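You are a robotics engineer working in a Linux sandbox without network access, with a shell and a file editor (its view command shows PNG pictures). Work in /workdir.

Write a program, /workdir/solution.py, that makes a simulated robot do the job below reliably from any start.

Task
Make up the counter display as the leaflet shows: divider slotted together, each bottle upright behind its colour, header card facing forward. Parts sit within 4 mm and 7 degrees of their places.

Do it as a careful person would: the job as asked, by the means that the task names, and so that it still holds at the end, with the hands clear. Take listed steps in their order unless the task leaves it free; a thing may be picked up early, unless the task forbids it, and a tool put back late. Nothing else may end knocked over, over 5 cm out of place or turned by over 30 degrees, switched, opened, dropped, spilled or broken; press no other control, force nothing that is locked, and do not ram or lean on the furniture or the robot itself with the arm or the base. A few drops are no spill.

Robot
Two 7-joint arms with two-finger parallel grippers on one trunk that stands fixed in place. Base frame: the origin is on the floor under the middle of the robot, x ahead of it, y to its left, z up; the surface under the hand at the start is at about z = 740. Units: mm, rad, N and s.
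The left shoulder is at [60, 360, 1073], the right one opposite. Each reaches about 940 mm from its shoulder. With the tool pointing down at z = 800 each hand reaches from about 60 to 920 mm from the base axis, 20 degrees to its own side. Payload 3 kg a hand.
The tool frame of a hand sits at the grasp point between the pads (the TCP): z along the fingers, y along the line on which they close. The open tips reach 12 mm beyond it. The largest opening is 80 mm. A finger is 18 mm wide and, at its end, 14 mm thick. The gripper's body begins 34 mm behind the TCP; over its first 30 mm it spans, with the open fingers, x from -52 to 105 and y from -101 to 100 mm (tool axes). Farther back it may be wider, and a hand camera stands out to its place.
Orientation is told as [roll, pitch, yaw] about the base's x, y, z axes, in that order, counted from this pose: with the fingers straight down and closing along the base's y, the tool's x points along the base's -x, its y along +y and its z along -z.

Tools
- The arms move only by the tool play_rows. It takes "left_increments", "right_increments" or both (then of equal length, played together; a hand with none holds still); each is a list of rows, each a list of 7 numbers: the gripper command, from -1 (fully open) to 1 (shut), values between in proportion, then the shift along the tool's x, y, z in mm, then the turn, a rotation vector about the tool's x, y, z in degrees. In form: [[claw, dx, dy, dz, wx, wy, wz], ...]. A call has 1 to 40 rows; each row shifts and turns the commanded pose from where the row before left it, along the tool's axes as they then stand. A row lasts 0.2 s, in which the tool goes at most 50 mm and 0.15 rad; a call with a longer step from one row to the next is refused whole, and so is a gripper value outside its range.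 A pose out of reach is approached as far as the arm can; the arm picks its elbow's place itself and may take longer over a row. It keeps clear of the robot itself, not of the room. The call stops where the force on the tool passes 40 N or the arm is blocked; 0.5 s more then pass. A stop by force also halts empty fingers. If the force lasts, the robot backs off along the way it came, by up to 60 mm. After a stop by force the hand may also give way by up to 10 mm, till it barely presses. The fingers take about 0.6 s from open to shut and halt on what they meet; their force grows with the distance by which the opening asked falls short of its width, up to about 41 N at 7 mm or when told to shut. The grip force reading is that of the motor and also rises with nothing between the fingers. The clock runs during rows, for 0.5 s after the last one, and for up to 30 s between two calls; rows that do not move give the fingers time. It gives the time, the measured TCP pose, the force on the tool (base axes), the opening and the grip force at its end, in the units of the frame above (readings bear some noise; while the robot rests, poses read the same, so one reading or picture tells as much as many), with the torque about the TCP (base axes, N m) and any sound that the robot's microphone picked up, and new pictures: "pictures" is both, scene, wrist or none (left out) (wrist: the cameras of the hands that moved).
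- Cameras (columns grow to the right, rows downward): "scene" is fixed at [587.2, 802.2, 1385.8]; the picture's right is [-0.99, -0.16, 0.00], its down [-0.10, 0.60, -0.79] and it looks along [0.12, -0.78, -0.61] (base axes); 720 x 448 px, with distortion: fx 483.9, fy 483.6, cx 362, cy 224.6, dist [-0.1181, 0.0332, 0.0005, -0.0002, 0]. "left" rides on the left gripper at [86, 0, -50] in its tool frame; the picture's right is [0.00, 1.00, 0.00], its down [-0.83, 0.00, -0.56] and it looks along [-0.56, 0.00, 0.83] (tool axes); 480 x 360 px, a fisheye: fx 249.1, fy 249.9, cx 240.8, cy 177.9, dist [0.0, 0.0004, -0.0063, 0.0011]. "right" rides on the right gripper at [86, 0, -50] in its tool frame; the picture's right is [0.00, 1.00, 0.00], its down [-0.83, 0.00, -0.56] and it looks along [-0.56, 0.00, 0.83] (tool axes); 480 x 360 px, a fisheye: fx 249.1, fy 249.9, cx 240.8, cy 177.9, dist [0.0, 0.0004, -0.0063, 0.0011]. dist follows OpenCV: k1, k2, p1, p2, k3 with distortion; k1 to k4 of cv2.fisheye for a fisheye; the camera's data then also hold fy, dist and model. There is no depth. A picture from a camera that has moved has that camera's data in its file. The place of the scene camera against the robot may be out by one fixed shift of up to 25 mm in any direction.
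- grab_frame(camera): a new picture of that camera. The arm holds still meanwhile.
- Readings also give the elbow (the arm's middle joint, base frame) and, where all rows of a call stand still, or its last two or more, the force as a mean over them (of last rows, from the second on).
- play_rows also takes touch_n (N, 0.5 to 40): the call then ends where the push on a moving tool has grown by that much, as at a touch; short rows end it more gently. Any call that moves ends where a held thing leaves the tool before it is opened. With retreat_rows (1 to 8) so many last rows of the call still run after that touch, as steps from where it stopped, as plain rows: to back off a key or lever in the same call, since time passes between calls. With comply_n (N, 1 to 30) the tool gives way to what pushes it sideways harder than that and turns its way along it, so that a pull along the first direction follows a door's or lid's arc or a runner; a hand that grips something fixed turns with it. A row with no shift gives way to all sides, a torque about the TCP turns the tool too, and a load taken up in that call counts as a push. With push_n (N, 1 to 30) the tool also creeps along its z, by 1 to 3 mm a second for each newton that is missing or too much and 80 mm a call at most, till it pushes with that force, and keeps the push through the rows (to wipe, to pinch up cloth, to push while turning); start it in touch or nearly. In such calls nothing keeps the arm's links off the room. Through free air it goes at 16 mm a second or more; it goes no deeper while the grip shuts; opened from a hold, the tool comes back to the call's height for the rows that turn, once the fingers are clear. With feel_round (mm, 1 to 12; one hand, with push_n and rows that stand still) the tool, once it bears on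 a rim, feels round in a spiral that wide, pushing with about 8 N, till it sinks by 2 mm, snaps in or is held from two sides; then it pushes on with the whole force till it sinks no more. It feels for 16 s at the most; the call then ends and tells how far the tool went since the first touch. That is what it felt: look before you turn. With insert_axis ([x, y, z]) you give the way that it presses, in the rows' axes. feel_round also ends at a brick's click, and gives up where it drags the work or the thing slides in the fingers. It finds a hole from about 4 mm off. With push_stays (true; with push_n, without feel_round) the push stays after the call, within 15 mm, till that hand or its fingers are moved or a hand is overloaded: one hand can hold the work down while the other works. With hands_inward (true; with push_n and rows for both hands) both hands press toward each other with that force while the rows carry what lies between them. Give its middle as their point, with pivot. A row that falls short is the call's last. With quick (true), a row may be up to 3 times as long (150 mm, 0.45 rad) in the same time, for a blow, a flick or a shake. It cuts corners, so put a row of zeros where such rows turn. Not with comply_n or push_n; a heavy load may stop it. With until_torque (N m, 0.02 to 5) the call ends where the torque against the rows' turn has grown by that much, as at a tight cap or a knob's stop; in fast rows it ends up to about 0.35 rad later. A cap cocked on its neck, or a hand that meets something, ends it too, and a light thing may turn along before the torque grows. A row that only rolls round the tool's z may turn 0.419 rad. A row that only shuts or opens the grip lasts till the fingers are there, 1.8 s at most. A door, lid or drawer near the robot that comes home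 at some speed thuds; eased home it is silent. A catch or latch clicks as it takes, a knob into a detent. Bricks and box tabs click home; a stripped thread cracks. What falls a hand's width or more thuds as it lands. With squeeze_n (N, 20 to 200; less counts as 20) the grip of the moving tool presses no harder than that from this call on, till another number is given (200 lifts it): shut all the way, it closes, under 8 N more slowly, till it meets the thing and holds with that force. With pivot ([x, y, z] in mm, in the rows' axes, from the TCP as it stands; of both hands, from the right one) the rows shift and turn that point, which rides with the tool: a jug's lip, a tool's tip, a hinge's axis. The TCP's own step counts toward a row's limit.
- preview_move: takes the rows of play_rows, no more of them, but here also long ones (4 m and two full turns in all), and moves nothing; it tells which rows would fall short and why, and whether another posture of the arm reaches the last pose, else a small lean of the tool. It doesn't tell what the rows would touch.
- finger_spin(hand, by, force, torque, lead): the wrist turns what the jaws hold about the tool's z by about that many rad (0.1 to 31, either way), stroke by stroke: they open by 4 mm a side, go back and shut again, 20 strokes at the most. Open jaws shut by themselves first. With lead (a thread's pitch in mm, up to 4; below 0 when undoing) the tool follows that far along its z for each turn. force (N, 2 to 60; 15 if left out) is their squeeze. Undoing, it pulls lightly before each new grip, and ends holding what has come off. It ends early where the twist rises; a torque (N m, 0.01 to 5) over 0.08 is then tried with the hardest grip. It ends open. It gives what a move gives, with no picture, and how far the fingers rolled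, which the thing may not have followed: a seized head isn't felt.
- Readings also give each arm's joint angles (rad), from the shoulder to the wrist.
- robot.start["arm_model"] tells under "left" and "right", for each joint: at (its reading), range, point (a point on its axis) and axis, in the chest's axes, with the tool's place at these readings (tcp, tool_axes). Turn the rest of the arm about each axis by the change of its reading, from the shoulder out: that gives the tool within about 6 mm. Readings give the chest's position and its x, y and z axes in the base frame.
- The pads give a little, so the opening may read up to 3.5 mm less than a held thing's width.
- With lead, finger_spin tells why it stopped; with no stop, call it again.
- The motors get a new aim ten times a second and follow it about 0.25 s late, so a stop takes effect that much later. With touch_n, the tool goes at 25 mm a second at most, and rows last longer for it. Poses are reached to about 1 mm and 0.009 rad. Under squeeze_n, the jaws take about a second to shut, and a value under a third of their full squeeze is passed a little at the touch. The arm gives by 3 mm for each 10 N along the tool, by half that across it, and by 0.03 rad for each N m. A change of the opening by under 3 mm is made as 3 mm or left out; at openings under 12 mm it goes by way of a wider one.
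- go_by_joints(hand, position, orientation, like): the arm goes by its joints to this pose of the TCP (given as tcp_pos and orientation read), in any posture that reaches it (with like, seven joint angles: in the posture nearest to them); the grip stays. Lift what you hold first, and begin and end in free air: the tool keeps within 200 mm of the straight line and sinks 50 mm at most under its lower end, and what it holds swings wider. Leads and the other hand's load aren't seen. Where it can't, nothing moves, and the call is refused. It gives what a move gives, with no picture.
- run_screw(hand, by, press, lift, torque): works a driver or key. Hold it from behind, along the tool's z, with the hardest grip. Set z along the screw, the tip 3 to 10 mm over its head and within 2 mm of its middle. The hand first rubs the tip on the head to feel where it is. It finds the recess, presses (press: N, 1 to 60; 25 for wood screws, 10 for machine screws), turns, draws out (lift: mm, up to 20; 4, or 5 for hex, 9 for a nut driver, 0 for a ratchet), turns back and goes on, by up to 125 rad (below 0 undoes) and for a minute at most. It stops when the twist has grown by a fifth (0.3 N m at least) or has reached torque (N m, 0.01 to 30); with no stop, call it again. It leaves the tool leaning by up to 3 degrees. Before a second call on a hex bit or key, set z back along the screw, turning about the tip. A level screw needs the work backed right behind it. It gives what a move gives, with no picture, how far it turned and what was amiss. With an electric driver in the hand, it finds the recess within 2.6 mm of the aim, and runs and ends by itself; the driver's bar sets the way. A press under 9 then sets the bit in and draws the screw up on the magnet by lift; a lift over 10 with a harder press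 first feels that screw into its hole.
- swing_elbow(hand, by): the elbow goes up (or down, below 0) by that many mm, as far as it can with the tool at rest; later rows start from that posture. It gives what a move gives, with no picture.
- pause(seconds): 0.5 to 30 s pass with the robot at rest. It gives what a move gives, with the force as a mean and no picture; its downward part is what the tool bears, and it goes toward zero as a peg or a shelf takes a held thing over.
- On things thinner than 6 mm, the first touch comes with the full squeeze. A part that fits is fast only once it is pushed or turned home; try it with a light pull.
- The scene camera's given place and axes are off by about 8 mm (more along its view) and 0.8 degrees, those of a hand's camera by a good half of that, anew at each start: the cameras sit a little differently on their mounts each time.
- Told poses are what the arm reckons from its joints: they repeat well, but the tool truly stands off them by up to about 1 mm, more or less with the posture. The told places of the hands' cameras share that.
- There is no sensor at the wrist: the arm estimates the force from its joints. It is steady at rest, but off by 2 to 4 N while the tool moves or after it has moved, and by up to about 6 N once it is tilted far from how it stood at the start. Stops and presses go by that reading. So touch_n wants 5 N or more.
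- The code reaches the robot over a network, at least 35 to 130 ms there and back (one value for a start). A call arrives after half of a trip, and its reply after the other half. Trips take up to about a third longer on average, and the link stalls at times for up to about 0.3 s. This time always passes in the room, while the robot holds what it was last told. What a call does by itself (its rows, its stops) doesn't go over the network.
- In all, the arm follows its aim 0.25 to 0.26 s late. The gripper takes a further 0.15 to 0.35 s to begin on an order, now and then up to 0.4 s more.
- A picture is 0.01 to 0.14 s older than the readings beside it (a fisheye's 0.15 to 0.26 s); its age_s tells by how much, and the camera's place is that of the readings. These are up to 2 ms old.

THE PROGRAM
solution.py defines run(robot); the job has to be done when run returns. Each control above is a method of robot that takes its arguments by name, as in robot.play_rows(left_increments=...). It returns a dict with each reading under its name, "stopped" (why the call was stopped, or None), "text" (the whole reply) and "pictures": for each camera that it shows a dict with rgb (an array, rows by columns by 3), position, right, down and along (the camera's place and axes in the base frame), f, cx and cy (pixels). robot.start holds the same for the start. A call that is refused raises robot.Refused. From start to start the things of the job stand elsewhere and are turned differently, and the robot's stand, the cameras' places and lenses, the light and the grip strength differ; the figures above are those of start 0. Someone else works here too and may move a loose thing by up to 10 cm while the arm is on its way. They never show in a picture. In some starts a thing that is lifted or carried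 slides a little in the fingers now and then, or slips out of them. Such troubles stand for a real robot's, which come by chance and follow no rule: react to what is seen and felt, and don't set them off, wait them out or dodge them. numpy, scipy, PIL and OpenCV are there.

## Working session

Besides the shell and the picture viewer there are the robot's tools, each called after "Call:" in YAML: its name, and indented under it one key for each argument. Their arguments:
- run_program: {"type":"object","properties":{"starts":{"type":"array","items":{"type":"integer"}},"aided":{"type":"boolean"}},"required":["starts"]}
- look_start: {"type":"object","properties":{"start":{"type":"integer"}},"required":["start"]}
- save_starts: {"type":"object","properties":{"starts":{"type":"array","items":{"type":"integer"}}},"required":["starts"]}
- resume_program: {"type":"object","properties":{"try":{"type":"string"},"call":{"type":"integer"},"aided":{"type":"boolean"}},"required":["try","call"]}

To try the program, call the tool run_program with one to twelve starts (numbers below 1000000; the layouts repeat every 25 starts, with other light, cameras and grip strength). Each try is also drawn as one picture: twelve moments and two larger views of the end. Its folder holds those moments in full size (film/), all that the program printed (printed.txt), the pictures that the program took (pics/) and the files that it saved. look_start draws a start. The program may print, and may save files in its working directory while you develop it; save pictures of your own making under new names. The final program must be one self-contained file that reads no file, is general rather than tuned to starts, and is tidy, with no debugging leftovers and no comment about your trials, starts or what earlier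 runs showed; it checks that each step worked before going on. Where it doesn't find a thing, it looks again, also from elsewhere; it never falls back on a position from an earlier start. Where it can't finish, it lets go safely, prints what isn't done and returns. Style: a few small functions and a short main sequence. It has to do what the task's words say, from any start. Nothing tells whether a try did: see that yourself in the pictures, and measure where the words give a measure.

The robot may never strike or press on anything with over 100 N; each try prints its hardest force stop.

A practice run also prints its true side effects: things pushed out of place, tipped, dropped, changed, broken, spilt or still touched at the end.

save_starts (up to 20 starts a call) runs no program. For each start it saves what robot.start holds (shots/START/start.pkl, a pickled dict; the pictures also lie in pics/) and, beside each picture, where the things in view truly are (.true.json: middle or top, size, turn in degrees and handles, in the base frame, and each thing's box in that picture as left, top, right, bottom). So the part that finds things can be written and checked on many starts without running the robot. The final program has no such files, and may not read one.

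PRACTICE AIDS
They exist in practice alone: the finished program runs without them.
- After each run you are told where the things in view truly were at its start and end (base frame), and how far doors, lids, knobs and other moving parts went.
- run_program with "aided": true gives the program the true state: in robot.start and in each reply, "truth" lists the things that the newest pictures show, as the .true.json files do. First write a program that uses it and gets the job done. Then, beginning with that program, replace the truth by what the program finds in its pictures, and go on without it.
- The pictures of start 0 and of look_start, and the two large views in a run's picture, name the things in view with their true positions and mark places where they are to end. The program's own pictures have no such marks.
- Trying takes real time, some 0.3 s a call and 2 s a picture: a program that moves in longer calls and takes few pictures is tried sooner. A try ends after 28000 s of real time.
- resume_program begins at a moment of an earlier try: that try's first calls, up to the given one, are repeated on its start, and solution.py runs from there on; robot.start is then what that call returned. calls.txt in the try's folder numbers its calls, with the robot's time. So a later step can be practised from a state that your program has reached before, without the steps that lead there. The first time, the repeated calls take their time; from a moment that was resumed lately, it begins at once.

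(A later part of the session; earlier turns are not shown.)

```bash
cd /workdir && cat src/p3*.py src/p4*.py
```

```text
# ---------------------------------------------------------------- seeing

TABLE_GREEN = 0.893, 1.161, 0.949
HUES = {'table': (-0.095, 0.02), 'white': (0.0, 0.015), 'brown': (0.085, 0.13), 'orange': (0.10, 0.235),
        'pink': (0.13, 0.02), 'purple': (0.10, -0.11), 'blue': (-0.13, -0.18)}


def hue_of(rgb):
    red, green, blue = np.moveaxis(rgb, -1, 0)
    return np.stack([red - green, (red + green) / 2 - blue], -1) / (red + green + blue + 20)[..., None]


def white_balance(rgb):
    """The gains that take a camera's colour cast out of its pictures, going by the green of the table."""
    pixels = cv2.GaussianBlur(np.float32(rgb), (0, 0), 1.5).reshape(-1, 3)
    redness, yellowness = hue_of(pixels).T
    green = pixels[(redness < -0.03) & (yellowness > -0.06) & (pixels[:, 1] > 0.7 * np.median(pixels[:, 1]))]
    return np.float32(TABLE_GREEN / np.median(green / green.mean(1, keepdims=True), axis=0))


class View:
    """A picture of a hand's fisheye camera, with the camera's corrected pose and colours."""

    def __init__(self, picture, mount, gains, blockers):
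        self.lens = picture
        self.told = np.eye(4)
        self.told[:3] = np.transpose([picture[key] for key in ('right', 'down', 'along', 'position')])
        self.camera = self.told @ mount
        self.blockers = blockers
        self.rgb = picture['rgb'] * gains
        self.smooth = cv2.GaussianBlur(self.rgb, (0, 0), 0.6)
        hues = hue_of(self.smooth)
        self.warmth = np.tanh((hues @ np.float32([1.5, 1]) - 0.04) / 0.2)
        nearest = np.linalg.norm(hues[:, :, None] - np.float32(list(HUES.values())), axis=3).argmin(2)
        self.masks = {name: np.float32(nearest == index) for index, name in enumerate(HUES)}
        self.masks['white'] *= self.smooth.mean(2) > 0.75 * np.median(self.smooth)
        self.masks['yellow'], self.masks['orange'] = self.masks['orange'], self.masks['orange'] + self.masks['brown']
        self.unexplained = np.ones_like(self.warmth)

    def project(self, points, camera=None):
        x, y, z = apply(inverse(self.camera if camera is None else camera), points).T
        radius = np.hypot(x, y) + 1e-9
        angle = np.arctan2(radius, z)
        scale = angle * np.polyval([*self.lens['dist'][::-1], 1], np.minimum(angle, 1.3) ** 2) / radius
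        return np.c_[self.lens['cx'] + self.lens['f'] * x * scale, self.lens['cy'] + self.lens['fy'] * y * scale]

    def sees(self, points, blockers=()):
        pixels = self.project(points)
        rows, columns = self.rgb.shape[:2]
        seen = ((pixels > 4) & (pixels < (columns - 5, rows - 5))).all(1)
        seen &= np.linalg.norm(pixels - (columns / 2, rows / 2), axis=1) < 0.53 * columns
        for shape, place in (*self.blockers, *blockers):
            local = inverse(place)
            seen[seen] = ~shape.hides(apply(local, self.camera[:3, 3]), apply(local, points[seen]), 0.7)
        return seen

    def share(self, colour, points):
        """How many of these points, of those in the picture, show this colour (0 to 1)."""
        points = points[self.sees(points)]
        return float(sample(self.masks[colour], self.project(points)[None]).mean()) if len(points) else 0.0

    def erase(self, shape, place):
        """Leaves a thing that has been found out of later searches, so that it isn't taken for another."""
        hull = cv2.convexHull(np.int32(self.project(apply(place, shape.points)).clip(-999, 999)))
        cv2.fillConvexPoly(self.unexplained, hull, 0)
        cv2.polylines(self.unexplained, [hull], True, 0, 5)

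    def outline(self, shape, place, blockers=()):
        """The points of the shape's edges that this view shows and their directions, in the shape's frame."""
        points, tangents = shape.outline(apply(inverse(place), self.camera[:3, 3]))
        seen = self.sees(apply(place, points), blockers)
        return points[seen], tangents[seen]


def sample(image, pixels):
    pixels = pixels.astype(np.float32)
    return cv2.remap(image, pixels[..., 0], pixels[..., 1], cv2.INTER_LINEAR, borderMode=cv2.BORDER_REPLICATE)


def silhouette(view, shape, place, points, tangents):
    """Those edge points that have the shape on one side only, directed so that it is always the same side."""
    eye = apply(inverse(place), view.camera[:3, 3])
    side = np.cross(tangents, points - eye)
    side *= 0.5 / (np.linalg.norm(side, axis=1, keepdims=True) + 1e-9)
    left, right = (shape.hides(eye, eye + 9 * (points + sign * side - eye)) for sign in (1, -1))
    return points[left != right], (tangents * np.where(left, -1, 1)[:, None])[left != right]


def edge_profiles(view, shape, place, free, blockers, width, by_colour):
    """Edge strength across each visible edge point, how far each free number moves it across, and its direction.

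    With by_colour, only the border between a yellow or brown shape and its background counts.
    """
    points, tangents = view.outline(shape, place, blockers)
    if by_colour:
        points, tangents = silhouette(view, shape, place, points, tangents)
    if len(points) < 12:
        return None
    pixels = view.project(apply(place, points))
    along = view.project(apply(place, points + tangents)) - pixels
    normals = along[:, ::-1] * (1, -1) / (np.linalg.norm(along, axis=1, keepdims=True) + 1e-9)
    nudges = [view.project(apply(shifted(place, [axis], 0.1), points)) for axis in free]
    slopes = np.transpose([((nudged - pixels) * normals).sum(1) / 0.1 for nudged in nudges])
    across = pixels[:, None] + np.arange(-width - 0.5, width + 0.6, 0.25)[:, None] * normals[:, None]
    if by_colour:
        warmth = sample(view.warmth, across)
        contrast = np.maximum(warmth[:, :-4] - warmth[:, 4:], 0)
    else:
        colours = sample(view.smooth, across)
        change = uniform_filter1d(colours[:, 4:] - colours[:, :-4], 3, axis=0)
        contrast = np.linalg.norm(change, axis=2) / (np.linalg.norm(colours[:, 2:-2], axis=2) + 40)
    return contrast / (contrast + 0.1), slopes, tangents


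def shifted(place, axes, amounts):
    change = np.zeros(6)
    change[list(axes)] = amounts
    return place @ pose(*change)


def search_edges(view, shape, place, spans, blockers=(), by_colour=False):
    """The pose within the spans (a dict by axis) at which the shape's edges lie best on those of the picture."""
    width = 30
    found = edge_profiles(view, shape, place, spans, blockers, width, by_colour)
    if found is None:
        return place
    strength, slopes, _ = (each[::1 + len(found[0]) // 250] for each in found)
    strength = strength - uniform_filter1d(strength, 29, axis=1)
    limits = np.array(list(spans.values()), float)
    steps = np.maximum(1 / (np.percentile(np.abs(slopes), 80, axis=0) + 1e-6), limits / 14)
    trials = grid(*(np.arange(-count, count + 1) for count in limits // steps)) * steps
    columns = np.clip(np.rint((trials @ slopes.T + width) * 4).astype(int), 0, 8 * width)
    return shifted(place, spans, trials[strength[np.arange(len(slopes)), columns].sum(1).argmax()])


def fit(view, shape, place, free, blockers=(), by_colour=False):
    """Fits the free numbers of the pose to the picture. Gives the pose and the share of edges that match."""
    for tolerance in (8, 6, 4, 2, 1) if by_colour else (1.2, 0.9, 0.7, 0.5, 0.5):
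        width = int(2 + 2 * tolerance)
        found = edge_profiles(view, shape, place, free, blockers, width, by_colour)
        if found is None:
            return place, 0.0
        strength, slopes, _ = found
        offsets = np.arange(1 - 4 * width, 4 * width) / 4
        before, here, after = strength[:, :-2], strength[:, 1:-1], strength[:, 2:]
        appeal = here * (here >= before) * (here > after) * np.exp(-0.5 * (offsets / (2 * tolerance)) ** 2)
        best = np.arange(len(here)), appeal.argmax(1)
        error = offsets[best[1]] + ((after - before) / (8 * (2 * here - before - after) + 1e-9))[best].clip(-0.2, 0.2)
        weighted = slopes.T * appeal[best] / (1 + (error / tolerance) ** 2)
        place = shifted(place, free, np.linalg.solve(weighted @ slopes + 0.02 * np.eye(len(free)), weighted @ error))
    return place, float(np.mean((np.abs(error) < 0.9) & (appeal[best] > 0.15)))


def best(results):
    """Of several (pose, quality) pairs, the one of the highest quality."""
    return max(results, key=lambda result: result[1])


def agreement(view, shape, place, blockers):
    """How well the picture bears out a yellow or brown thing at this pose, along its worse direction (0 to 1)."""
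    shares = []
    for by_colour in (False, True):
        found = edge_profiles(view, shape, place, [X], blockers, 4, by_colour)
        if found is None:
            return 0.0
        strength, _, tangents = found
        near, far = strength[:, 11:22].max(1), strength.max(1) * 0.8 if by_colour else strength[:, [10, 22]].mean(1)
        matched = near > np.maximum(far, 0.2)
        shares.append(min((matched[along].sum() + 2) / (along.sum() + 4) for along in np.abs(tangents.T[:2]) > 0.9))
    return float(np.mean(shares))


def calibrate(sightings, box):
    """The camera's mounting error and the box's pose that best explain the sightings, and the mean misfit in pixels.

    A sighting is a view, points of the box and the pixels at which that view shows them.
    """
    def misfit(guess):
        mount, place = pose(*guess[:6]), pose(*guess[6:8], TABLE, yaw=guess[8])
        errors = [view.project(apply(place, points), view.told @ mount) - pixels for view, points, pixels in sightings]
        return np.r_[np.concatenate(errors).ravel(), guess[:3] * 0.4, guess[3:6] * 4]

    result = least_squares(misfit, np.r_[np.zeros(6), numbers(box)[[X, Y, YAW]]], loss='cauchy', f_scale=0.5)
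    return pose(*result.x[:6]), pose(*result.x[6:8], TABLE, yaw=result.x[8]), float(np.abs(result.fun).mean())


class Plan:
    """The colours that the views show over a patch of the table, as maps by colour and height."""

    def __init__(self, views, low, high, step):
        self.views, self.step = views, step
        self.xs, self.ys = (np.arange(a, b, step) for a, b in zip(low, high))
        self.pixels, self.voices, self.maps = {}, {}, {}

    def layer(self, colour, height):
        if height not in self.pixels:
            points = grid(self.xs, self.ys, [TABLE + height])
            self.pixels[height] = [view.project(points).reshape(len(self.xs), -1, 2) for view in self.views]
            self.voices[height] = np.array([sample(view.unexplained, pixels) * view.sees(points).reshape(len(self.xs), -1)
                                            for view, pixels in zip(self.views, self.pixels[height])])
        if (colour, height) not in self.maps:
            voices = self.voices[height]
            votes = voices * [sample(view.masks['table' if colour == 'clear' else colour], pixels)
                              for view, pixels in zip(self.views, self.pixels[height])]
            self.maps[colour, height] = (np.maximum(votes.max(0), 0.7 - voices.sum(0)) if colour == 'clear' else
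                                         votes.sum(0) / np.maximum(voices.sum(0), min(len(self.views), 1.5)))
        return self.maps[colour, height]

    def scores(self, pattern, yaw):
        """How well the pattern, a list of (colour, weight, points at one height), fits at each place."""
        total = 0
        for colour, weight, points in pattern:
            cells = np.rint(apply(pose(yaw=yaw), points)[:, :2] / self.step).astype(int)
            half = np.abs(cells).max()
            kernel = np.zeros((2 * half + 1, 2 * half + 1), np.float32)
            np.add.at(kernel, tuple((cells + half).T), weight / len(cells))
            total += cv2.filter2D(self.layer(colour, points[0, 2]), -1, kernel, borderType=cv2.BORDER_CONSTANT)
        margin = int(30 / self.step)
        return np.pad(total[margin:-margin, margin:-margin], margin)

    def best(self, pattern, yaws):
        """The pose on the table at which the pattern fits best, and its score."""
        scores = np.array([self.scores(pattern, yaw) for yaw in yaws])
        turn, row, column = np.unravel_index(scores.argmax(), scores.shape)
        return pose(self.xs[row], self.ys[column], TABLE, yaw=yaws[turn]), float(scores.max())

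    def around(self, points, radius):
        return KDTree(points[:, :2]).query(grid(self.xs, self.ys))[0].reshape(len(self.xs), -1) < radius

    def bottles(self, yaws, misses):
        """The bottles on the patch that stand or lie at these yaws, as (colour, pose), the clearest first.

        Poses at which a closer look has found none count less.
        """
        kinds = [(colour, standing_pattern(colour), 0, pose()) for colour in BOTTLE_COLOURS]
        kinds += [(colour, lying_pattern(colour), yaw, LYING) for colour in BOTTLE_COLOURS for yaw in yaws]
        scores, found = np.array([self.scores(pattern, yaw) for _, pattern, yaw, _ in kinds]), []
        standing, lying = np.split(scores, [len(BOTTLE_COLOURS)])
        standing += np.where(standing > 1.08, 0.15, -0.15)
        for miss in misses:
            (standing if is_upright(miss) else lying)[:, self.around(apply(miss, [(0, 0, 57)]), 30)] -= 0.2
        while scores.max() > 1:
            kind, row, column = np.unravel_index(scores.argmax(), scores.shape)
            colour, _, yaw, posture = kinds[kind]
            place = pose(self.xs[row], self.ys[column], TABLE, yaw=yaw) @ posture
            log('  seen', colour, apply(place, (0, 0, 57))[:2], yaw if posture is LYING else '', float(scores.max()))  #D
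            found.append((colour, place))
            scores[:, self.around(apply(place, grid([0], [0], [15, 57, 90])), 38)] = 0
        return found

    def fixtures(self):
        """Points on the large things that hide the table in every view, such as the leaflet, which leans back."""
        hidden = cv2.medianBlur(np.uint8(self.layer('clear', 0) < 0.5), 7)
        hidden = cv2.morphologyEx(hidden, cv2.MORPH_OPEN, np.ones((55 // self.step, 115 // self.step), np.uint8))
        depth = (hidden * np.cumsum(hidden, 0) * self.step).ravel()
        return np.c_[grid(self.xs, self.ys), TABLE + 10 + 1.6 * depth][(depth > 0) & (depth < 160)][::3]

# ---------------------------------------------------------------- moving

UPPER_ARM, FOREARM = 327, 393


class Unfinished(Exception):
    """A step that could not be done."""


class Setback(Exception):
    """Something that calls for another attempt at a step."""


class Arm:
    """One arm with its gripper, its camera and what it holds."""

    def __init__(self, robot, side):
        self.robot, self.side, self.other = robot, side, None
        self.outward = 1 if side == 'left' else -1
        self.shoulder = np.array([60, 360 * self.outward, 1073])
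        self.aside = pose(400, 500 * self.outward, 1060)
        self.mount, self.gains = np.eye(4), white_balance(robot.start['pictures'][side]['rgb'])
        self.claw = -1.0
        self.load = self.in_hand = None
        self.glances = itertools.cycle((0, 30, -30))
        self.read(robot.start)
        self.aim = self.pose

    def read(self, reply):
        self.pose = pose(*reply[self.side + '_tcp_pos'], *np.degrees(reply[self.side + '_orientation']))
        self.gap = reply[self.side + '_finger_gap']
        self.is_blocked = bool(reply.get('stopped')) or np.linalg.norm(reply[self.side + '_ft_force']) > 15

    def bearing(self, hands):
        return np.degrees(np.arctan2(hands[..., 1, 3] - self.shoulder[1], hands[..., 0, 3] - self.shoulder[0]))

    def twist(self, hands):
        """How far the wrist is turned from the middle of its range at these hand poses."""
        return wrap(heading(hands) - self.bearing(hands) + 45 * self.outward)

    def wrist(self, hands):
        """Where the forearm ends at these hand poses: behind the hand and off its axis, toward the shoulder."""
        axis = hands[..., :3, 2]
        to_shoulder = self.shoulder - hands[..., :3, 3]
        radial = to_shoulder - (to_shoulder * axis).sum(-1, keepdims=True) * axis
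        return hands[..., :3, 3] + 207 * axis + 88 * radial / np.linalg.norm(radial, axis=-1, keepdims=True)

    def bend(self, hands):
        """How far the hand points inward of the forearm at these poses, with the elbow on top."""
        x, y, z = np.moveaxis(self.wrist(hands) - self.shoulder, -1, 0)
        level, direct = np.hypot(x, y), np.sqrt(x * x + y * y + z * z)
        at_wrist = np.arccos(np.minimum((direct ** 2 + FOREARM ** 2 - UPPER_ARM ** 2) / (2 * direct * FOREARM), 1))
        lean = np.arctan2(-(hands[..., 0, 2] * x + hands[..., 1, 2] * y) / level, hands[..., 2, 2])
        return 78 + np.degrees(np.arctan2(z, level) - at_wrist - lean)

    def strain(self, hands, margin=0):
        """How far these hand poses lie beyond the arm's comfortable reach, twist and bend (0 where they don't)."""
        stretch = np.linalg.norm(self.wrist(hands) - self.shoulder, axis=-1)
        excesses = stretch + margin - 700, np.abs(self.twist(hands)) - 155, -28 - self.bend(hands)
        return np.maximum(excesses, 0).sum(0)

    def within_reach(self, hand):
        """The nearest pose to this one that the arm takes comfortably."""
        hand = hand.copy()
        for _ in range(150):
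            twist = self.twist(hand)
            hand[:3, :3] = pose(yaw=np.clip(twist, -154, 154) - twist)[:3, :3] @ hand[:3, :3]
            if np.linalg.norm(self.wrist(hand) - self.shoulder) <= 700:
                break
            hand[:2, 3] += (self.shoulder[:2] - hand[:2, 3]) * 0.004
        return hand

    def way(self, start, end, step):
        """Poses from start to end, with the wrist turning the way round that its range allows."""
        def parts(hand):
            lean = Rotation.from_matrix((hand @ pose(yaw=-heading(hand)))[:3, :3]).as_rotvec(degrees=True)
            return np.r_[hand[:3, 3], lean[:2], self.twist(hand) + self.bearing(hand) - 45 * self.outward]

        def whole(x, y, z, about_x, about_y, yaw):
            lean = Rotation.from_rotvec([about_x, about_y, 0], degrees=True).as_matrix()
            hand = pose(x, y, z, yaw=yaw)
            hand[:3, :3] = lean @ hand[:3, :3]
            return hand

        first, last = parts(start), parts(end)
        count = max(np.linalg.norm((last - first)[:3]) / step, np.abs(last - first)[3:].sum() / min(8, step / 2), 1)
        return [whole(*each) for each in np.linspace(first, last, int(np.ceil(count)) + 1)[1:]]

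    def is_at(self, hand):
        return np.abs(numbers(inverse(hand) @ self.pose) * (1, 1, 1, 3, 3, 3)).max() < 3.5

    def move(self, *targets, step=40, **options):
        """Moves through the targets in straight lines. Tells whether it got there without a stop."""
        path = [self.aim]
        for target in targets:
            path += self.way(path[-1], target, step)
        for first in range(0, len(path) - 1, 40):
            piece, rows = path[first:first + 41], []
            for before, after in zip(piece, piece[1:]):
                change = inverse(before) @ after
                turn = Rotation.from_matrix(change[:3, :3]).as_rotvec(degrees=True)
                rows.append([self.claw, *(np.r_[change[:3, 3], turn] * (-1, 1, -1, -1, 1, -1)).tolist()])
            reply = self.robot.play_rows(**{self.side + '_increments': rows}, **options)
            self.read(reply)
            error = numbers(inverse(piece[-1]) @ self.pose)
            astray = bool(reply['stopped']) or not self.is_at(piece[-1])
            self.aim = self.pose if astray else piece[-1] @ pose(*0.25 * error)
            log(' ', self.side[0], numbers(piece[-1]), 'e', error, 'g', self.gap, 'F', reply[self.side + '_ft_force'], reply['stopped'] or ('ASTRAY' if astray else ''))  #D
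            if self.load and self.claw == 1 and self.gap < 0.8:
                self.load = None
                raise Setback(f'something slipped out of the {self.side} hand')
            if astray:
                return False
        return True

    def go(self, *targets, step=40):
        """A move through free air, which has to arrive."""
        if not self.move(*targets, step=step):
            nearest = np.argmin([apart(target, self.pose) for target in targets])
            if self.is_blocked or not self.move(*targets[nearest:], step=step):
                raise Setback(f'the {self.side} arm is held up')

    def open(self, gap, **options):
        if self.claw != 1 - gap / 40:
            self.claw = 1 - gap / 40
            self.move(self.aim, **options)

    def rise(self, height, step=40):
        if self.aim[2, 3] < height - 2:
            self.go(self.within_reach(at_height(self.aim, height)), step=step)

    def get_ready(self, gap):
        """Opens the empty hand so far, once it is above everything on the table."""
        self.rise(990)
        self.open(gap)

    def is_near(self, target):
        """Whether the target lies just about straight above or below the hand."""
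        offset = np.abs(target - self.aim)
        return offset[:2, 3].max() < 8 and offset[:3, :3].max() < 0.1

    def swing(self, hand):
        """Goes by the joints to a pose high over the table, so that the elbow comes back to its place on top."""
        posture = -self.outward * self.bearing(hand), 20, 0, 105, 0, 70, self.outward * self.twist(hand) - 45
        with contextlib.suppress(self.robot.Refused):
            self.read(self.robot.go_by_joints(hand=self.side, position=hand[:3, 3].tolist(),
                                              orientation=np.radians(numbers(hand)[3:]).tolist(),
                                              like=np.radians(posture).tolist()))
            self.aim = self.pose
        log(' ', self.side[0], 'swing', numbers(hand), 'e', numbers(inverse(hand) @ self.pose), '' if self.is_at(hand) else 'MISSED')  #D
        if not self.is_at(hand):
            self.go(hand)

    def travel(self, target):
        """Goes up, over everything on the table, and down to the target, with the other arm out of the way."""
        if target is not self.aside:
            self.other.park()
        height, step = 1035 if self.load is HEADER else 990, 30 if self.load else 40
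        above = self.within_reach(at_height(target, max(height, target[2, 3])))
        if not self.is_near(target):
            self.rise(height, step)
            if self.load:
                self.go(above, step=step)
            else:
                self.swing(above)
        if not self.is_at(target):
            self.go(target, step=step)

    def park(self):
        if apart(self.pose, self.aside) > 10:
            self.travel(self.aside)

    def look(self):
        self.robot.pause(seconds=0.5)
        picture = self.robot.grab_frame(camera=self.side)['pictures'][self.side]
        return View(picture, self.mount, self.gains, [(hand_in_view(self.gap), self.pose)])

    def carried(self):
        return [(self.load, self.pose @ self.in_hand)] if self.load else []

    def holding(self, place):
        """The hand pose at which the load has this pose."""
        return place @ inverse(self.in_hand)
```

```bash
cd /workdir && cat src/p5*.py
```

```text
# ---------------------------------------------------------------- what is where

class Holder:
    """The box or the stand: its pose, and the poses in its frame of the parts that are in it."""

    def __init__(self, name, shape, pattern):
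        self.name, self.shape, self.pattern = name, shape, pattern
        self.place = self.home = self.settled = None
        self.parts, self.shifted = {}, False

    def contents(self, but=None):
        return [(CARDS.get(name, BOTTLE), self.place @ local) for name, local in self.parts.items() if name != but]

    def things(self, but=None):
        return [(self.shape, self.place)] * (self is not but) + self.contents(but)


class Bottle:
    def __init__(self, colour, place):
        self.colour, self.place = colour, place

    def middle(self):
        return self.place @ pose(z=57)


class Scene:
    """What is known of the table."""

    def __init__(self):
        self.box, self.stand = Holder('box', BOX, BOX_PATTERN), Holder('stand', STAND, STAND_PATTERN)
        self.slots = {name: pose(0, y, 8) for name, y in zip(CARDS, SLOTS)}
        self.stand.parts = dict(self.slots)
        self.bottles, self.misses, self.handled, self.homes = [], [], set(), {}
        self.labels, self.spots, self.fixtures = None, None, np.empty((0, 3))
        self.bounds = (280, -640), (1060, 660)

    def missing(self, colour):
        """How many bottles of this colour are neither in the box nor known to be on the table."""
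        known = [self.labels[cell[1]] for cell in self.box.parts if cell not in CARDS]
        known += [bottle.colour for bottle in self.bottles]
        return (len(ROWS) if colour in COLOURS else 1) - known.count(colour)

    def loose(self, but=None):
        return [(BOTTLE, bottle.place) for bottle in self.bottles if bottle is not but]

    def things(self, but=None):
        """Everything as (shape, pose) pairs, but for one holder, part or bottle."""
        return self.box.things(but) + self.stand.things(but) + self.loose(but)

    def obstacles(self, but=None):
        return np.r_[cloud(self.things(but)), self.fixtures]


def cloud(things):
    """Points that stand for these (shape, pose) pairs as obstacles."""
    return np.concatenate([np.empty((0, 3)), *(apply(place, shape.points[::1 if shape is BOTTLE else 5])
                                               for shape, place in things)])


def crowding(room, places, obstacles):
    """How deep the obstacle points reach into the room at each of these poses."""
    centres = places[..., :2, 3].reshape(-1, 2)
    near = obstacles[((obstacles[:, :2] > centres.min(0) - 190) & (obstacles[:, :2] < centres.max(0) + 190)).all(1)]
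    local = (near - places[..., None, :3, 3]) @ places[..., :3, :3]
    return room.depth(local).max(-1, initial=0)


def trouble(arm, hands, obstacles, lift=0, margin=0):
    """0 for hand poses that the arm reaches, also that much higher, without touching anything."""
    hands = np.asarray(hands)
    low_enough = obstacles[obstacles[:, 2] > hands[..., 2, 3].min() - 45]
    wrist_room = np.linalg.norm(low_enough - arm.wrist(hands)[..., None, :], axis=-1).min(-1, initial=200)
    return (np.maximum(arm.strain(hands, margin), arm.strain(pose(z=lift) @ hands, margin))
            + crowding(HAND_ROOM, hands, low_enough) + np.maximum(70 * (2 - hands[..., 2, 2]) - wrist_room, 0))


def facing(arm, place):
    """This place, turned along the arm's bearing."""
    return pose(*place[:3, 3], yaw=arm.bearing(place))


def low_way(arm, scene, target):
    """Hand poses that take the load to above the target, rising no sooner and no higher than the things in its way ask."""
    obstacles, room, height = scene.obstacles(), LOAD_ROOMS[arm.load], arm.aim[2, 3]
    level, way = np.array([arm.aim, *arm.way(arm.aim, at_height(target, height), 25)]), []
    for index in range(1, len(level)):
        for needed in np.arange(height, 1090, 8):
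            ahead = np.array([at_height(hand, needed) for hand in level[index - 1:index + 2]])
            loads = ahead @ arm.in_hand
            if (min(apply(load, room.points)[:, 2].min() for load in loads) > TABLE - 6
                    and crowding(HAND_ROOM, ahead, obstacles).max() == crowding(room, loads, obstacles).max() == 0):
                break
        if index == len(level) - 1:
            needed = max(needed, target[2, 3])
        if needed > height + 1:
            way += [at_height(level[index - 1], each) for each in (height, needed)[index == 1:]]
            height = needed
    return [arm.within_reach(hand) for hand in (*way, at_height(level[-1], height))]


def open_spot(arm, scene):
    """A pose for the held card on the nearest open table, and one from which the other hand's camera faces it there."""
    helper, shape, obstacles = arm.other, arm.load, scene.obstacles()
    lane = np.array([pose(x, 0, 32) for x in (-shape.half_length, 0, shape.half_length)])
    room = np.minimum(KDTree(obstacles[:, :2]).query(scene.spots)[0], scene.spots[:, 0] - scene.spots[0, 0] + 80)
    lack = shape.half_length + 60 - room
    costs = np.linalg.norm(scene.spots - (arm.aim @ arm.in_hand)[:2, 3], axis=1) + 6 * np.maximum(lack, 0)
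    for spot in scene.spots[costs.argsort()]:
        sight = facing(helper, pose(*spot, TABLE))
        place, eye = sight @ pose(yaw=-100), sight @ pose(-250, 0, 260, pitch=-30)
        if helper.strain(eye) == 0 and trouble(arm, place @ lane, obstacles, 210).max() == 0:
            return place, eye
    raise Unfinished('there is no open spot that both arms reach')


def card_places(name):
    """The poses in the box that will do for this card."""
    return [PLACES[name]] if name == 'header' else [PLACES[name], PLACES[name] @ pose(yaw=180)]


def cell_places(row, column):
    """The poses of a bottle in a cell that put the fingers between its neighbours, the camera in front first."""
    return [pose(COLUMNS[column], ROWS[row], FLOOR, yaw=yaw) for yaw in (45, 135, -45, -135)]


def entries(shape, places):
    """For each of these poses in the box, the hand poses that put a thing there: at the end, and tipped on the way in."""
    tipped = pose(z=30, pitch=4 * np.sign(GRIPS[shape][0, 3]))
    return np.array([[place @ GRIPS[shape], place @ tipped @ GRIPS[shape]] for place in places])


def easiest(arm, scene, shape, places):
    """Of these poses in the box, the one at which the hand has the most reach and room."""
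    obstacles = np.r_[cloud(scene.stand.things() + scene.loose()), scene.fixtures]
    troubles = trouble(arm, scene.box.place @ entries(shape, places), obstacles, 120).max(1)
    return places[(troubles + np.arange(len(places)) / 100).argmin()]


def jobs_at_box(scene, left, right):
    """For each arm, the hand poses in the box's frame that it still needs, as groups of equally good choices."""
    cards = [entries(CARDS[name], (card_places(name) * 2)[:2]) for name in CARDS if name not in scene.box.parts]
    cells = [entries(BOTTLE, cell_places(row, column)[:2])[:, :1] for row in (0, 1) for column in (0, 3)]
    return (left, np.array(cards)), (right, np.array(cells))


def between(start, end, count=7):
    first, last = numbers(start), numbers(end)
    last[YAW] = first[YAW] + wrap(last[YAW] - first[YAW])
    return np.array([pose(*each) for each in np.linspace(first, last, count)])


WALL_GRIPS = [pose(x, y, z, yaw=yaw + turn) for turn in (0, 180) for x, y, z, yaw in (
    *((x, -49, 47, 0) for x in COLUMNS[[1, 2, 0, 3]]), *((x, y, 47, 90) for x in (-91, 91) for y in ROWS),
    *((x, 49, 63, 0) for x in COLUMNS))]


def box_drag(arms, start, end, obstacles):
    """An arm and a grip on a wall by which the box can be slid from start to end, or None."""
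    way = between(start, end)
    squeezed = crowding(BOX_ROOM, way, obstacles)
    if squeezed.max() > squeezed[0] + 1:
        return None
    for grip, arm in itertools.product(WALL_GRIPS, arms):
        hands = way @ grip
        if np.ptp(arm.twist(hands)) < 180 and arm.strain(hands).max() == 0 and trouble(arm, hands, obstacles, 130).max() == 0:
            return arm, grip
    return None


def plan_box(scene, left, right, obstacles):
    """The least move of the box after which both arms have reach and room to fill it.

    Gives the trouble that remains, the box's pose, and the arm and grip that slide it there (none: it stays).
    """
    needs, free = jobs_at_box(scene, left, right), [arm for arm in (left, right) if not arm.load]
    start = scene.box.place
    x, y, _, _, _, yaw = numbers(start)
    front = cloud([(BOX, scene.box.home), (STAND, scene.stand.home), *scene.loose()])[:, 0].min() - 40

    def remaining(box):
        return (sum(trouble(arm, box @ hands, obstacles, 120, 6).max(2).min(1).max() for arm, hands in needs)
                + max(front - apply(box, BOX.points[::20])[:, 0].min(), 0))

    best, least = (start, ()), remaining(start) - 4
    moves = grid(np.arange(-260, 21, 10), np.arange(-200, 201, 10), np.arange(-90, 91, 15))
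    efforts = (np.hypot(*moves.T[:2]) + 0.8 * np.abs(moves[:, 2])) / 40
    for effort, (dx, dy, turn) in zip(np.sort(efforts), moves[efforts.argsort()]):
        if effort >= least:
            break
        if max(np.hypot(x + dx - arm.shoulder[0], y + dy - arm.shoulder[1]) for arm in (left, right)) > 800:
            continue
        box = pose(x + dx, y + dy, TABLE, yaw=yaw + turn)
        if effort + sum(arm.strain(box @ hands, 6).max(2).min(1).max() for arm, hands in needs) < least:
            cost = effort + remaining(box)
            if cost < least and (drag := box_drag(free, start, box, obstacles)):
                best, least = (box, drag), cost
    log('plan', numbers(best[0] @ inverse(pose(x, y, TABLE)))[5] - yaw, (best[0] - start)[:2, 3], remaining(best[0]))  #D
    return remaining(best[0]), *best


def plan_stand(stand, left):
    """Where the stand has to be, drawn along its length, for the left arm to reach all that is in it."""
    grips = np.array([place @ GRIPS[HEADER] for place in (pose(0, SLOTS[4], 8), HEADER_ASIDE)])
    for pull in (0, *range(20, 220, 10)):
        place = stand.place @ pose(y=-pull)
        if left.strain(pose(z=120) @ place @ grips).max() <= (0 if pull else 5):
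            break
    return place


def cap_grip(lean):
    """The hand on a bottle's cap, leaning so far from its axis, with the fingertips clear of the bottle's shoulder."""
    angle = np.radians(abs(lean))
    return pose(z=81.5 + 12 * np.cos(angle) + 9 * np.sin(angle), pitch=lean)


def bottle_grip(arm, place, obstacles):
    """The best hand pose for a bottle at this pose, and its drawback: 0 for the best kind of grip without trouble.

    A standing bottle is best taken from above; for a far one the hand leans toward the robot. A lying one is best
    taken aslant from its tip, since it can then be stood up at once, and else from above, leaning clear of its neighbours.
    """
    if is_upright(place):
        options = [(2 * (lean > 0) + lean / 100, facing(arm, place) @ pose(yaw=turn) @ cap_grip(lean))
                   for lean in range(0, 45, 5)
                   for turn in ((180, 165, 195, 150, 210) if lean else (0, 30, -30, 60, -60, 90, -90))]
    else:
        aslant = pose(z=1.5) @ place @ cap_grip(-45)
        options = [(2 * (abs(arm.twist(aslant)) > 110), aslant)]
        for z, turn, roll, pitch in grid([50, 25, 90], [0, 180], [0, 18, -18], [0, 25]):
            hand = place @ pose(z=z, pitch=-90) @ pose(roll=roll, pitch=pitch, yaw=turn) @ pose(z=0.4 * abs(roll))
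            options.append((1 + (abs(roll) + pitch) / 50, hand))
    drawbacks, hands = map(np.array, zip(*options))
    drawbacks = drawbacks + trouble(arm, hands, obstacles, 50, 0 if is_upright(place) else 20)
    return hands[drawbacks.argmin()], drawbacks.min()


def resting_places(arm, spot):
    """The poses on a spot that the load can be given: upright if the hold allows, else a bottle's tip toward the robot."""
    spot = facing(arm, pose(*spot, TABLE))
    if arm.in_hand[2, 2] > 0.5:
        return [spot @ pose(yaw=turn) for turn in (heading(arm.aim) - arm.bearing(arm.aim), 0, 180)]
    return [spot @ pose(yaw=turn) @ (LYING if arm.load is BOTTLE else FLAT) for turn in (180, 135, 225)]


def free_place(arm, scene, near, keep_from):
    """Where to put the load down, so that the hand has room now and the right hand easily takes a bottle later."""
    obstacles, right = scene.obstacles(), min(arm, arm.other, key=lambda each: each.outward)
    footprints = KDTree(obstacles[:, :2])
    distances = np.array([np.linalg.norm(scene.spots - place[:2, 3], axis=1) for place in (near, *keep_from)])
    for spot in scene.spots[np.argsort(distances[0] + 6 * np.maximum(220 - distances[1:], 0).sum(0))]:
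        for place in resting_places(arm, spot):
            if (footprints.query(apply(place, arm.load.points)[:, :2])[0].min() > 25
                    and trouble(arm, arm.holding(place), obstacles, 50) == 0
                    and (arm.load is not BOTTLE or bottle_grip(right, place, obstacles)[1] == 0)):
                return place
    raise Unfinished('there is no free spot on the table')
```

```bash
cd /workdir && cat src/p6*.py
```

```text
# ---------------------------------------------------------------- finding things

def over(arm, place, height, turn=0):
    """A pose from which the arm's camera looks down on this place."""
    return arm.within_reach(pose(*place[:2, 3], height, yaw=heading(place) + turn))


def locate(view, shape, place, blockers, free=ON_TABLE):
    """Fits a yellow or brown thing that stands near this pose. Gives the pose and how well its outline matches."""
    place = search_edges(view, shape, place, {X: 14, Y: 14, YAW: 4}, blockers, by_colour=True)
    place, quality = fit(view, shape, place, free, blockers, by_colour=True)
    return fit(view, shape, place, free, blockers)[0], quality


def reach(arm, scene, hand):
    """Takes the hand to this pose, keeping what it carries low over the table."""
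    if arm.load and not arm.is_near(hand):
        arm.other.park()
        arm.go(*low_way(arm, scene, hand), hand, step=25)
    else:
        arm.travel(hand)


def look_round(arm, *holders):
    """Views that cover the arm's half of the table, and the ground close round these holders."""
    views, turn = [], next(arm.glances)
    hands = [pose(x, y * arm.outward, 1080, yaw=turn) for x, y in ((480, 330), (720, 330), (720, 100), (480, 100))]
    hands += [over(arm, facing(arm, holder.place), 1060, turn + side) for holder in holders for side in (90, -90)]
    arm.get_ready(80)
    for hand in hands:
        arm.travel(hand)
        views.append(arm.look())
    return views


def whole_table(scene, views):
    return Plan(views, *scene.bounds, 5)


def erase(views, things):
    for view, thing in itertools.product(views, things):
        view.erase(*thing)


def list_bottles(scene, views, yaws=()):
    """Notes the loose bottles that these views show, the clearest of each colour."""
    scene.bottles = []
    for colour, place in whole_table(scene, views).bottles(yaws, scene.misses):
        is_fixture = (np.linalg.norm(scene.fixtures[:, :2] - apply(place, (0, 0, 57))[:2], axis=1) < (12 if is_upright(place) else 40)).any()
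        if scene.missing(colour) and not is_fixture:
            scene.bottles.append(Bottle(colour, place))


def survey(left, right, scene):
    """Finds the stand, the box and the bottles, and calibrates both cameras on the box."""
    views = {arm: look_round(arm) for arm in (left, right)}
    all_views = views[left] + views[right]
    for holder in (scene.stand, scene.box):
        holder.place, score = whole_table(scene, all_views).best(holder.pattern, np.arange(-180, 180, 4))
        log(holder.name, numbers(holder.place), score)  #D
        if score < 0.5:
            raise Setback(f'the {holder.name} is not in sight')
        erase(all_views, holder.things())
    list_bottles(scene, all_views)
    first, second = (calibrate_camera(arm, scene, views[arm]) for arm in (right, left))
    if abs(heading(inverse(first) @ second)) > 90:
        raise Setback("the box's front can't be told from its back")
    list_bottles(scene, all_views)
    if len(scene.bottles) < 2:
        raise Setback('the bottles are not in sight')
    map_table(scene, all_views)
    search(left, scene, scene.stand)
    scene.box.home, scene.stand.home = scene.box.place, scene.stand.place
    scene.bounds = scene.spots[0] - 130, scene.spots[-1] + 130


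def map_table(scene, views):
    """Notes the fixtures, the spots where things can be put down, and where the bottles that aren't needed belong."""
    places = np.array([place[:2, 3] for _, place in scene.things()])
    (front, right), (back, left) = places.min(0), places.max(0)
    fixtures = whole_table(scene, views).fixtures()
    scene.fixtures = fixtures[(fixtures[:, 0] > front + 100) & (BOX_ROOM.depth(apply(inverse(scene.box.place), fixtures)) < -25)]
    scene.spots = grid(np.arange(front, back, 15), np.arange(right - 160, left + 170, 15))
    scene.homes = {bottle.colour: bottle.place for bottle in scene.bottles if bottle.colour not in COLOURS}


def sight_box(views, box, blockers):
    """Fits the box in view after view, each time from what the earlier ones have shown.

    Gives the summed quality of the sightings, the camera's mounting error, the box's pose and the misfit.
    """
    mount, misfit, sightings, qualities = np.eye(4), np.inf, {}, {}
    for view in views * 2:
        view.camera = view.told @ mount
        seen, qualities[view] = locate(view, BOX, box, blockers, range(6))
        points = view.outline(BOX, seen, blockers)[0][::4]
        sightings.pop(view, None)
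        if qualities[view] > 0.8 and len(points) > 60:
            sightings[view] = view, points, view.project(apply(seen, points))
            mount, box, misfit = calibrate(list(sightings.values()), box)
    log('sight', np.array(list(qualities.values())), len(sightings))  #D
    return sum(qualities[view] for view in sightings), mount, box, misfit


def calibrate_camera(arm, scene, far_views):
    """Looks at the box from four sides to learn how the camera sits. Gives the box's pose, the right way round."""
    box, views = scene.box, []
    blockers = scene.things(but=box)
    for turn, side, height in ((100, 35, 890), (35, -35, 1040), (-35, 35, 890), (-100, -35, 1040)):
        hand = arm.within_reach(facing(arm, box.place) @ pose(z=height - TABLE, yaw=turn * arm.outward) @ pose(y=side))
        if crowding(HAND_ROOM, hand, cloud(blockers)) > 0:
            hand[2, 3] = 940
        arm.travel(hand)
        views.append(arm.look())
    views = sorted(views, key=lambda view: -view.told[2, 3]) + far_views
    quality, mount, place, misfit = max((sight_box(views, box.place @ pose(yaw=turn), blockers) for turn in (0, 180)),
                                        key=lambda result: result[0])
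    log('mount', numbers(mount), 'box', numbers(place), quality, misfit)  #D
    if quality < 4 or misfit > 1:
        raise Setback(f"the {arm.side} camera's pictures of the box don't agree")
    arm.mount, box.place = mount, place
    for view in views:
        view.camera = view.told @ mount
    return place


def measure(arm, scene, holder, view, place):
    """Where the view shows the box or the stand near this pose, and how sure that is."""
    holder.place, before = place, holder.place
    blockers = scene.things(but=holder) + arm.carried()
    holder.place = before
    place, _ = locate(view, holder.shape, place, blockers)
    return place, agreement(view, holder.shape, place, blockers)


def search(arm, scene, holder):
    """Looks for the box or the stand from high up, all round the place where it was last seen."""
    views, (x, y, _, _, _, yaw) = [], numbers(holder.place)
    for turn in (0, 50, -50, 100, -100):
        arm.travel(over(arm, facing(arm, holder.place), 1060, turn))
        views.append(arm.look())
        views[-1].blockers += arm.carried()
        erase(views[-1:], [thing for other in (scene.box, scene.stand) if other is not holder for thing in other.things()])
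        patch = Plan(views, (x - 260, y - 260), (x + 260, y + 260), 4)
        guesses = holder.place, patch.best(holder.pattern, yaw + np.arange(-45, 46, 3))[0]
        place, sureness = best(measure(arm, scene, holder, views[-1], guess) for guess in guesses)
        log('search', holder.name, numbers(place)[[0, 1, 5]], sureness)  #D
        if sureness > 0.65:
            holder.place = place
            return
    raise Unfinished(f'the {holder.name} is not in sight')


def confirm(arm, scene, holder, hand):
    """Goes to this hand pose and measures the box or the stand from there. Gives the view."""
    for doubt in (0.55, 0):
        reach(arm, scene, hand)
        view, expected = arm.look(), holder.place
        place, sureness = measure(arm, scene, holder, view, expected)
        log('confirm', holder.name, numbers(place)[[0, 1, 5]], 'moved', numbers(inverse(expected) @ place)[[0, 1, 5]], sureness)  #D
        if sureness >= doubt and apart(place, expected) < 7:
            holder.place = place
            return view
        search(arm, scene, holder)
        if apart(holder.place, expected) > 5:
            break
    raise Setback(f'the {holder.name} is not where it was')


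def find_card(arm, scene, holder, name, spot, turn, spans):
    """Measures a card in the box or the stand from above a spot in its frame. Tells whether it is there."""
    shape = CARDS[name]
    arm.get_ready(80)
    for glance in (0, 20, -20):
        hand = over(arm, holder.place @ holder.parts[name] @ spot, 1030 if shape is HEADER else 940, turn + glance)
        view, expected = confirm(arm, scene, holder, hand), holder.place @ holder.parts[name]
        blockers = scene.things(but=name)
        place, quality = fit(view, shape, search_edges(view, shape, expected, spans, blockers), sorted({Y, *spans}), blockers)
        log('find_card', name, numbers(inverse(holder.place) @ place), quality)  #D
        if quality > 0.45:
            if abs((inverse(expected) @ place)[0, 3]) < 2.5:
                place = shifted(place, [X], -(inverse(expected) @ place)[0, 3])
            holder.parts[name] = inverse(holder.place) @ place
            return True
    return False


def is_in_slot(arm, scene, name):
    """Looks whether a card stands in its slot, into which it may also have dropped back, and takes note of it."""
    stand, spot = scene.stand, pose(-20 if name == 'header' else 10, -15)
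    spans = {X: 8 if name in stand.parts else 22, ROLL: 3}
    stand.parts.setdefault(name, scene.slots[name])
    if find_card(arm, scene, stand, name, spot, 45, spans):
        scene.slots[name] = stand.parts[name]
    else:
        del stand.parts[name]
    return name in stand.parts


def find_fallen(arm, scene, name):
    """Looks for a strip that lies flat on the table. Gives it as a thing of its own, with its top toward -y."""
    shape = CARDS[name]
    corners = zip(apply(FLAT, shape.low), apply(FLAT, shape.high))
    strip = Holder(name, Blocks(*(np.transpose(pair).ravel() for pair in corners)), flat_pattern(shape))
    views = look_round(arm, scene.box, scene.stand)
    erase(views, scene.things())
    strip.place, score = whole_table(scene, views).best(strip.pattern, np.arange(0, 180, 5))
    log('fallen', numbers(strip.place), score)  #D
    if shape is HEADER or score < 0.5:
        raise Setback(f'the {name} was dropped and does not lie where it can be picked up')
    view = confirm(arm, scene, strip, over(arm, facing(arm, strip.place), 900))
    log('sides', [fit(view, strip.shape, strip.place @ pose(yaw=turn), ON_TABLE, scene.things())[1] for turn in (0, 180)])  #D
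    strip.place = best(fit(view, strip.shape, strip.place @ pose(yaw=turn), ON_TABLE, scene.things()) for turn in (0, 180))[0]
    return strip


def read_labels(arms, scene):
    """The colours on the box's front, from its -x end."""
    patches = [grid(x + np.arange(-12, 13, 3), [-51.5], np.arange(33, 42, 2)) for x in COLUMNS]
    hues = [np.empty((0, 2))] * len(patches)
    for turn in (0, 35, -35, 60, -60):
        hand = scene.box.place @ pose(y=-50, yaw=90 + turn) @ pose(-60, 0, 200)
        arm = min(arms, key=lambda arm: arm.strain(hand))
        view = confirm(arm, scene, scene.box, arm.within_reach(hand))
        for index, patch in enumerate(patches):
            points = apply(scene.box.place, patch)
            points = points[view.sees(points, scene.things())]
            if len(points):
                hues[index] = np.r_[hues[index], hue_of(sample(view.smooth, view.project(points)[None])[0])]
        if min(map(len, hues)) > 15:
            seen = [np.median(each, axis=0) for each in hues]
            log('labels', np.array(seen).ravel() * 100)  #D
            return min(itertools.permutations(COLOURS),
                       key=lambda order: np.square(np.subtract(seen, [HUES[colour] for colour in order])).sum())
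    raise Unfinished("the colours on the box can't be read")


def find_bottles(arm, scene):
    """Looks over the table anew for the loose bottles, with the other hand's camera too if one is missing."""
    views = []
    for each in (arm,) if arm.other.load else (arm, arm.other):
        views += look_round(each, scene.box)
        erase(views, scene.box.things() + scene.stand.things())
        list_bottles(scene, views, range(0, 360, 10))
        if not any(map(scene.missing, COLOURS)):
            break


def measure_standing(view, colour, place, blockers, span):
    """Where the view shows a bottle upright near this pose, and how well it matches (0 if the colour is another)."""
    for share in (1, 0.3):
        place = search_edges(view, BOTTLE, place, {X: share * span, Y: share * span}, blockers)
    place, quality = fit(view, BOTTLE, place, (X, Y), blockers)
    log('  bottle', colour, place[:2, 3], quality, view.share(colour, apply(place, ring(10, 88))))  #D
    return place, quality * (view.share(colour, apply(place, ring(10, 88))) > 0.6)


def spot_bottle(view, colour, near, blockers):
    """Where the view shows a bottle round this place, upright or on its side, and how well its edges and colours match."""
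    erase([view], blockers)
    patch, spans = Plan([view], near[:2, 3] - 130, near[:2, 3] + 130, 2), {Y: 4, Z: 10, ROLL: 4}
    standing, first_score = patch.best(standing_pattern(colour), [0])
    standing, first = measure_standing(view, colour, standing, blockers, 8)
    lying, second_score = patch.best(lying_pattern(colour), np.arange(0, 360, 4))
    lying, second = fit(view, BOTTLE, search_edges(view, BOTTLE, lying @ LYING, spans, blockers), list(spans), blockers)
    log('  spot', colour, 'up', standing[:2, 3], first_score, first, 'lying', apply(lying, (0, 0, 57))[:2], second_score, second)  #D
    return best([(standing, first + first_score), (lying, second + second_score)])


def measure_bottle(arm, scene, bottle):
    """Measures a loose bottle from where the hand is."""
    view, blockers = arm.look(), scene.things(but=bottle)
    if is_upright(bottle.place):
        place, quality = measure_standing(view, bottle.colour, bottle.place, blockers, 14)
        if quality > 0.42:
            bottle.place = place
            return
    place, quality = spot_bottle(view, bottle.colour, bottle.middle(), blockers)
    if quality < 1.52:
        scene.misses.append(bottle.place)
        find_bottles(arm, scene)
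        raise Setback(f'a {bottle.colour} bottle is not where it was')
    bottle.place = place


def find_bottle(arm, scene, bottle):
    arm.get_ready(48)
    arm.travel(over(arm, facing(arm, bottle.middle()), 930, 30 * (len(scene.misses) % 2)))
    measure_bottle(arm, scene, bottle)


def is_filled(arm, scene, cell):
    """Looks whether a bottle of the right colour stands in this cell, and takes note of it."""
    box = scene.box
    local = box.parts.setdefault(cell, easiest(arm, scene, BOTTLE, cell_places(*cell)))
    arm.open(48)
    for height in (45, 100):
        view = confirm(arm, scene, box, box.place @ local @ GRIPS[BOTTLE] @ pose(z=height))
        place, quality = measure_standing(view, scene.labels[cell[1]], box.place @ local, scene.things(but=cell), 4)
        if quality > 0.35 and apart(place, box.place @ local) < 5:
            return True
    del box.parts[cell]
    return False
```

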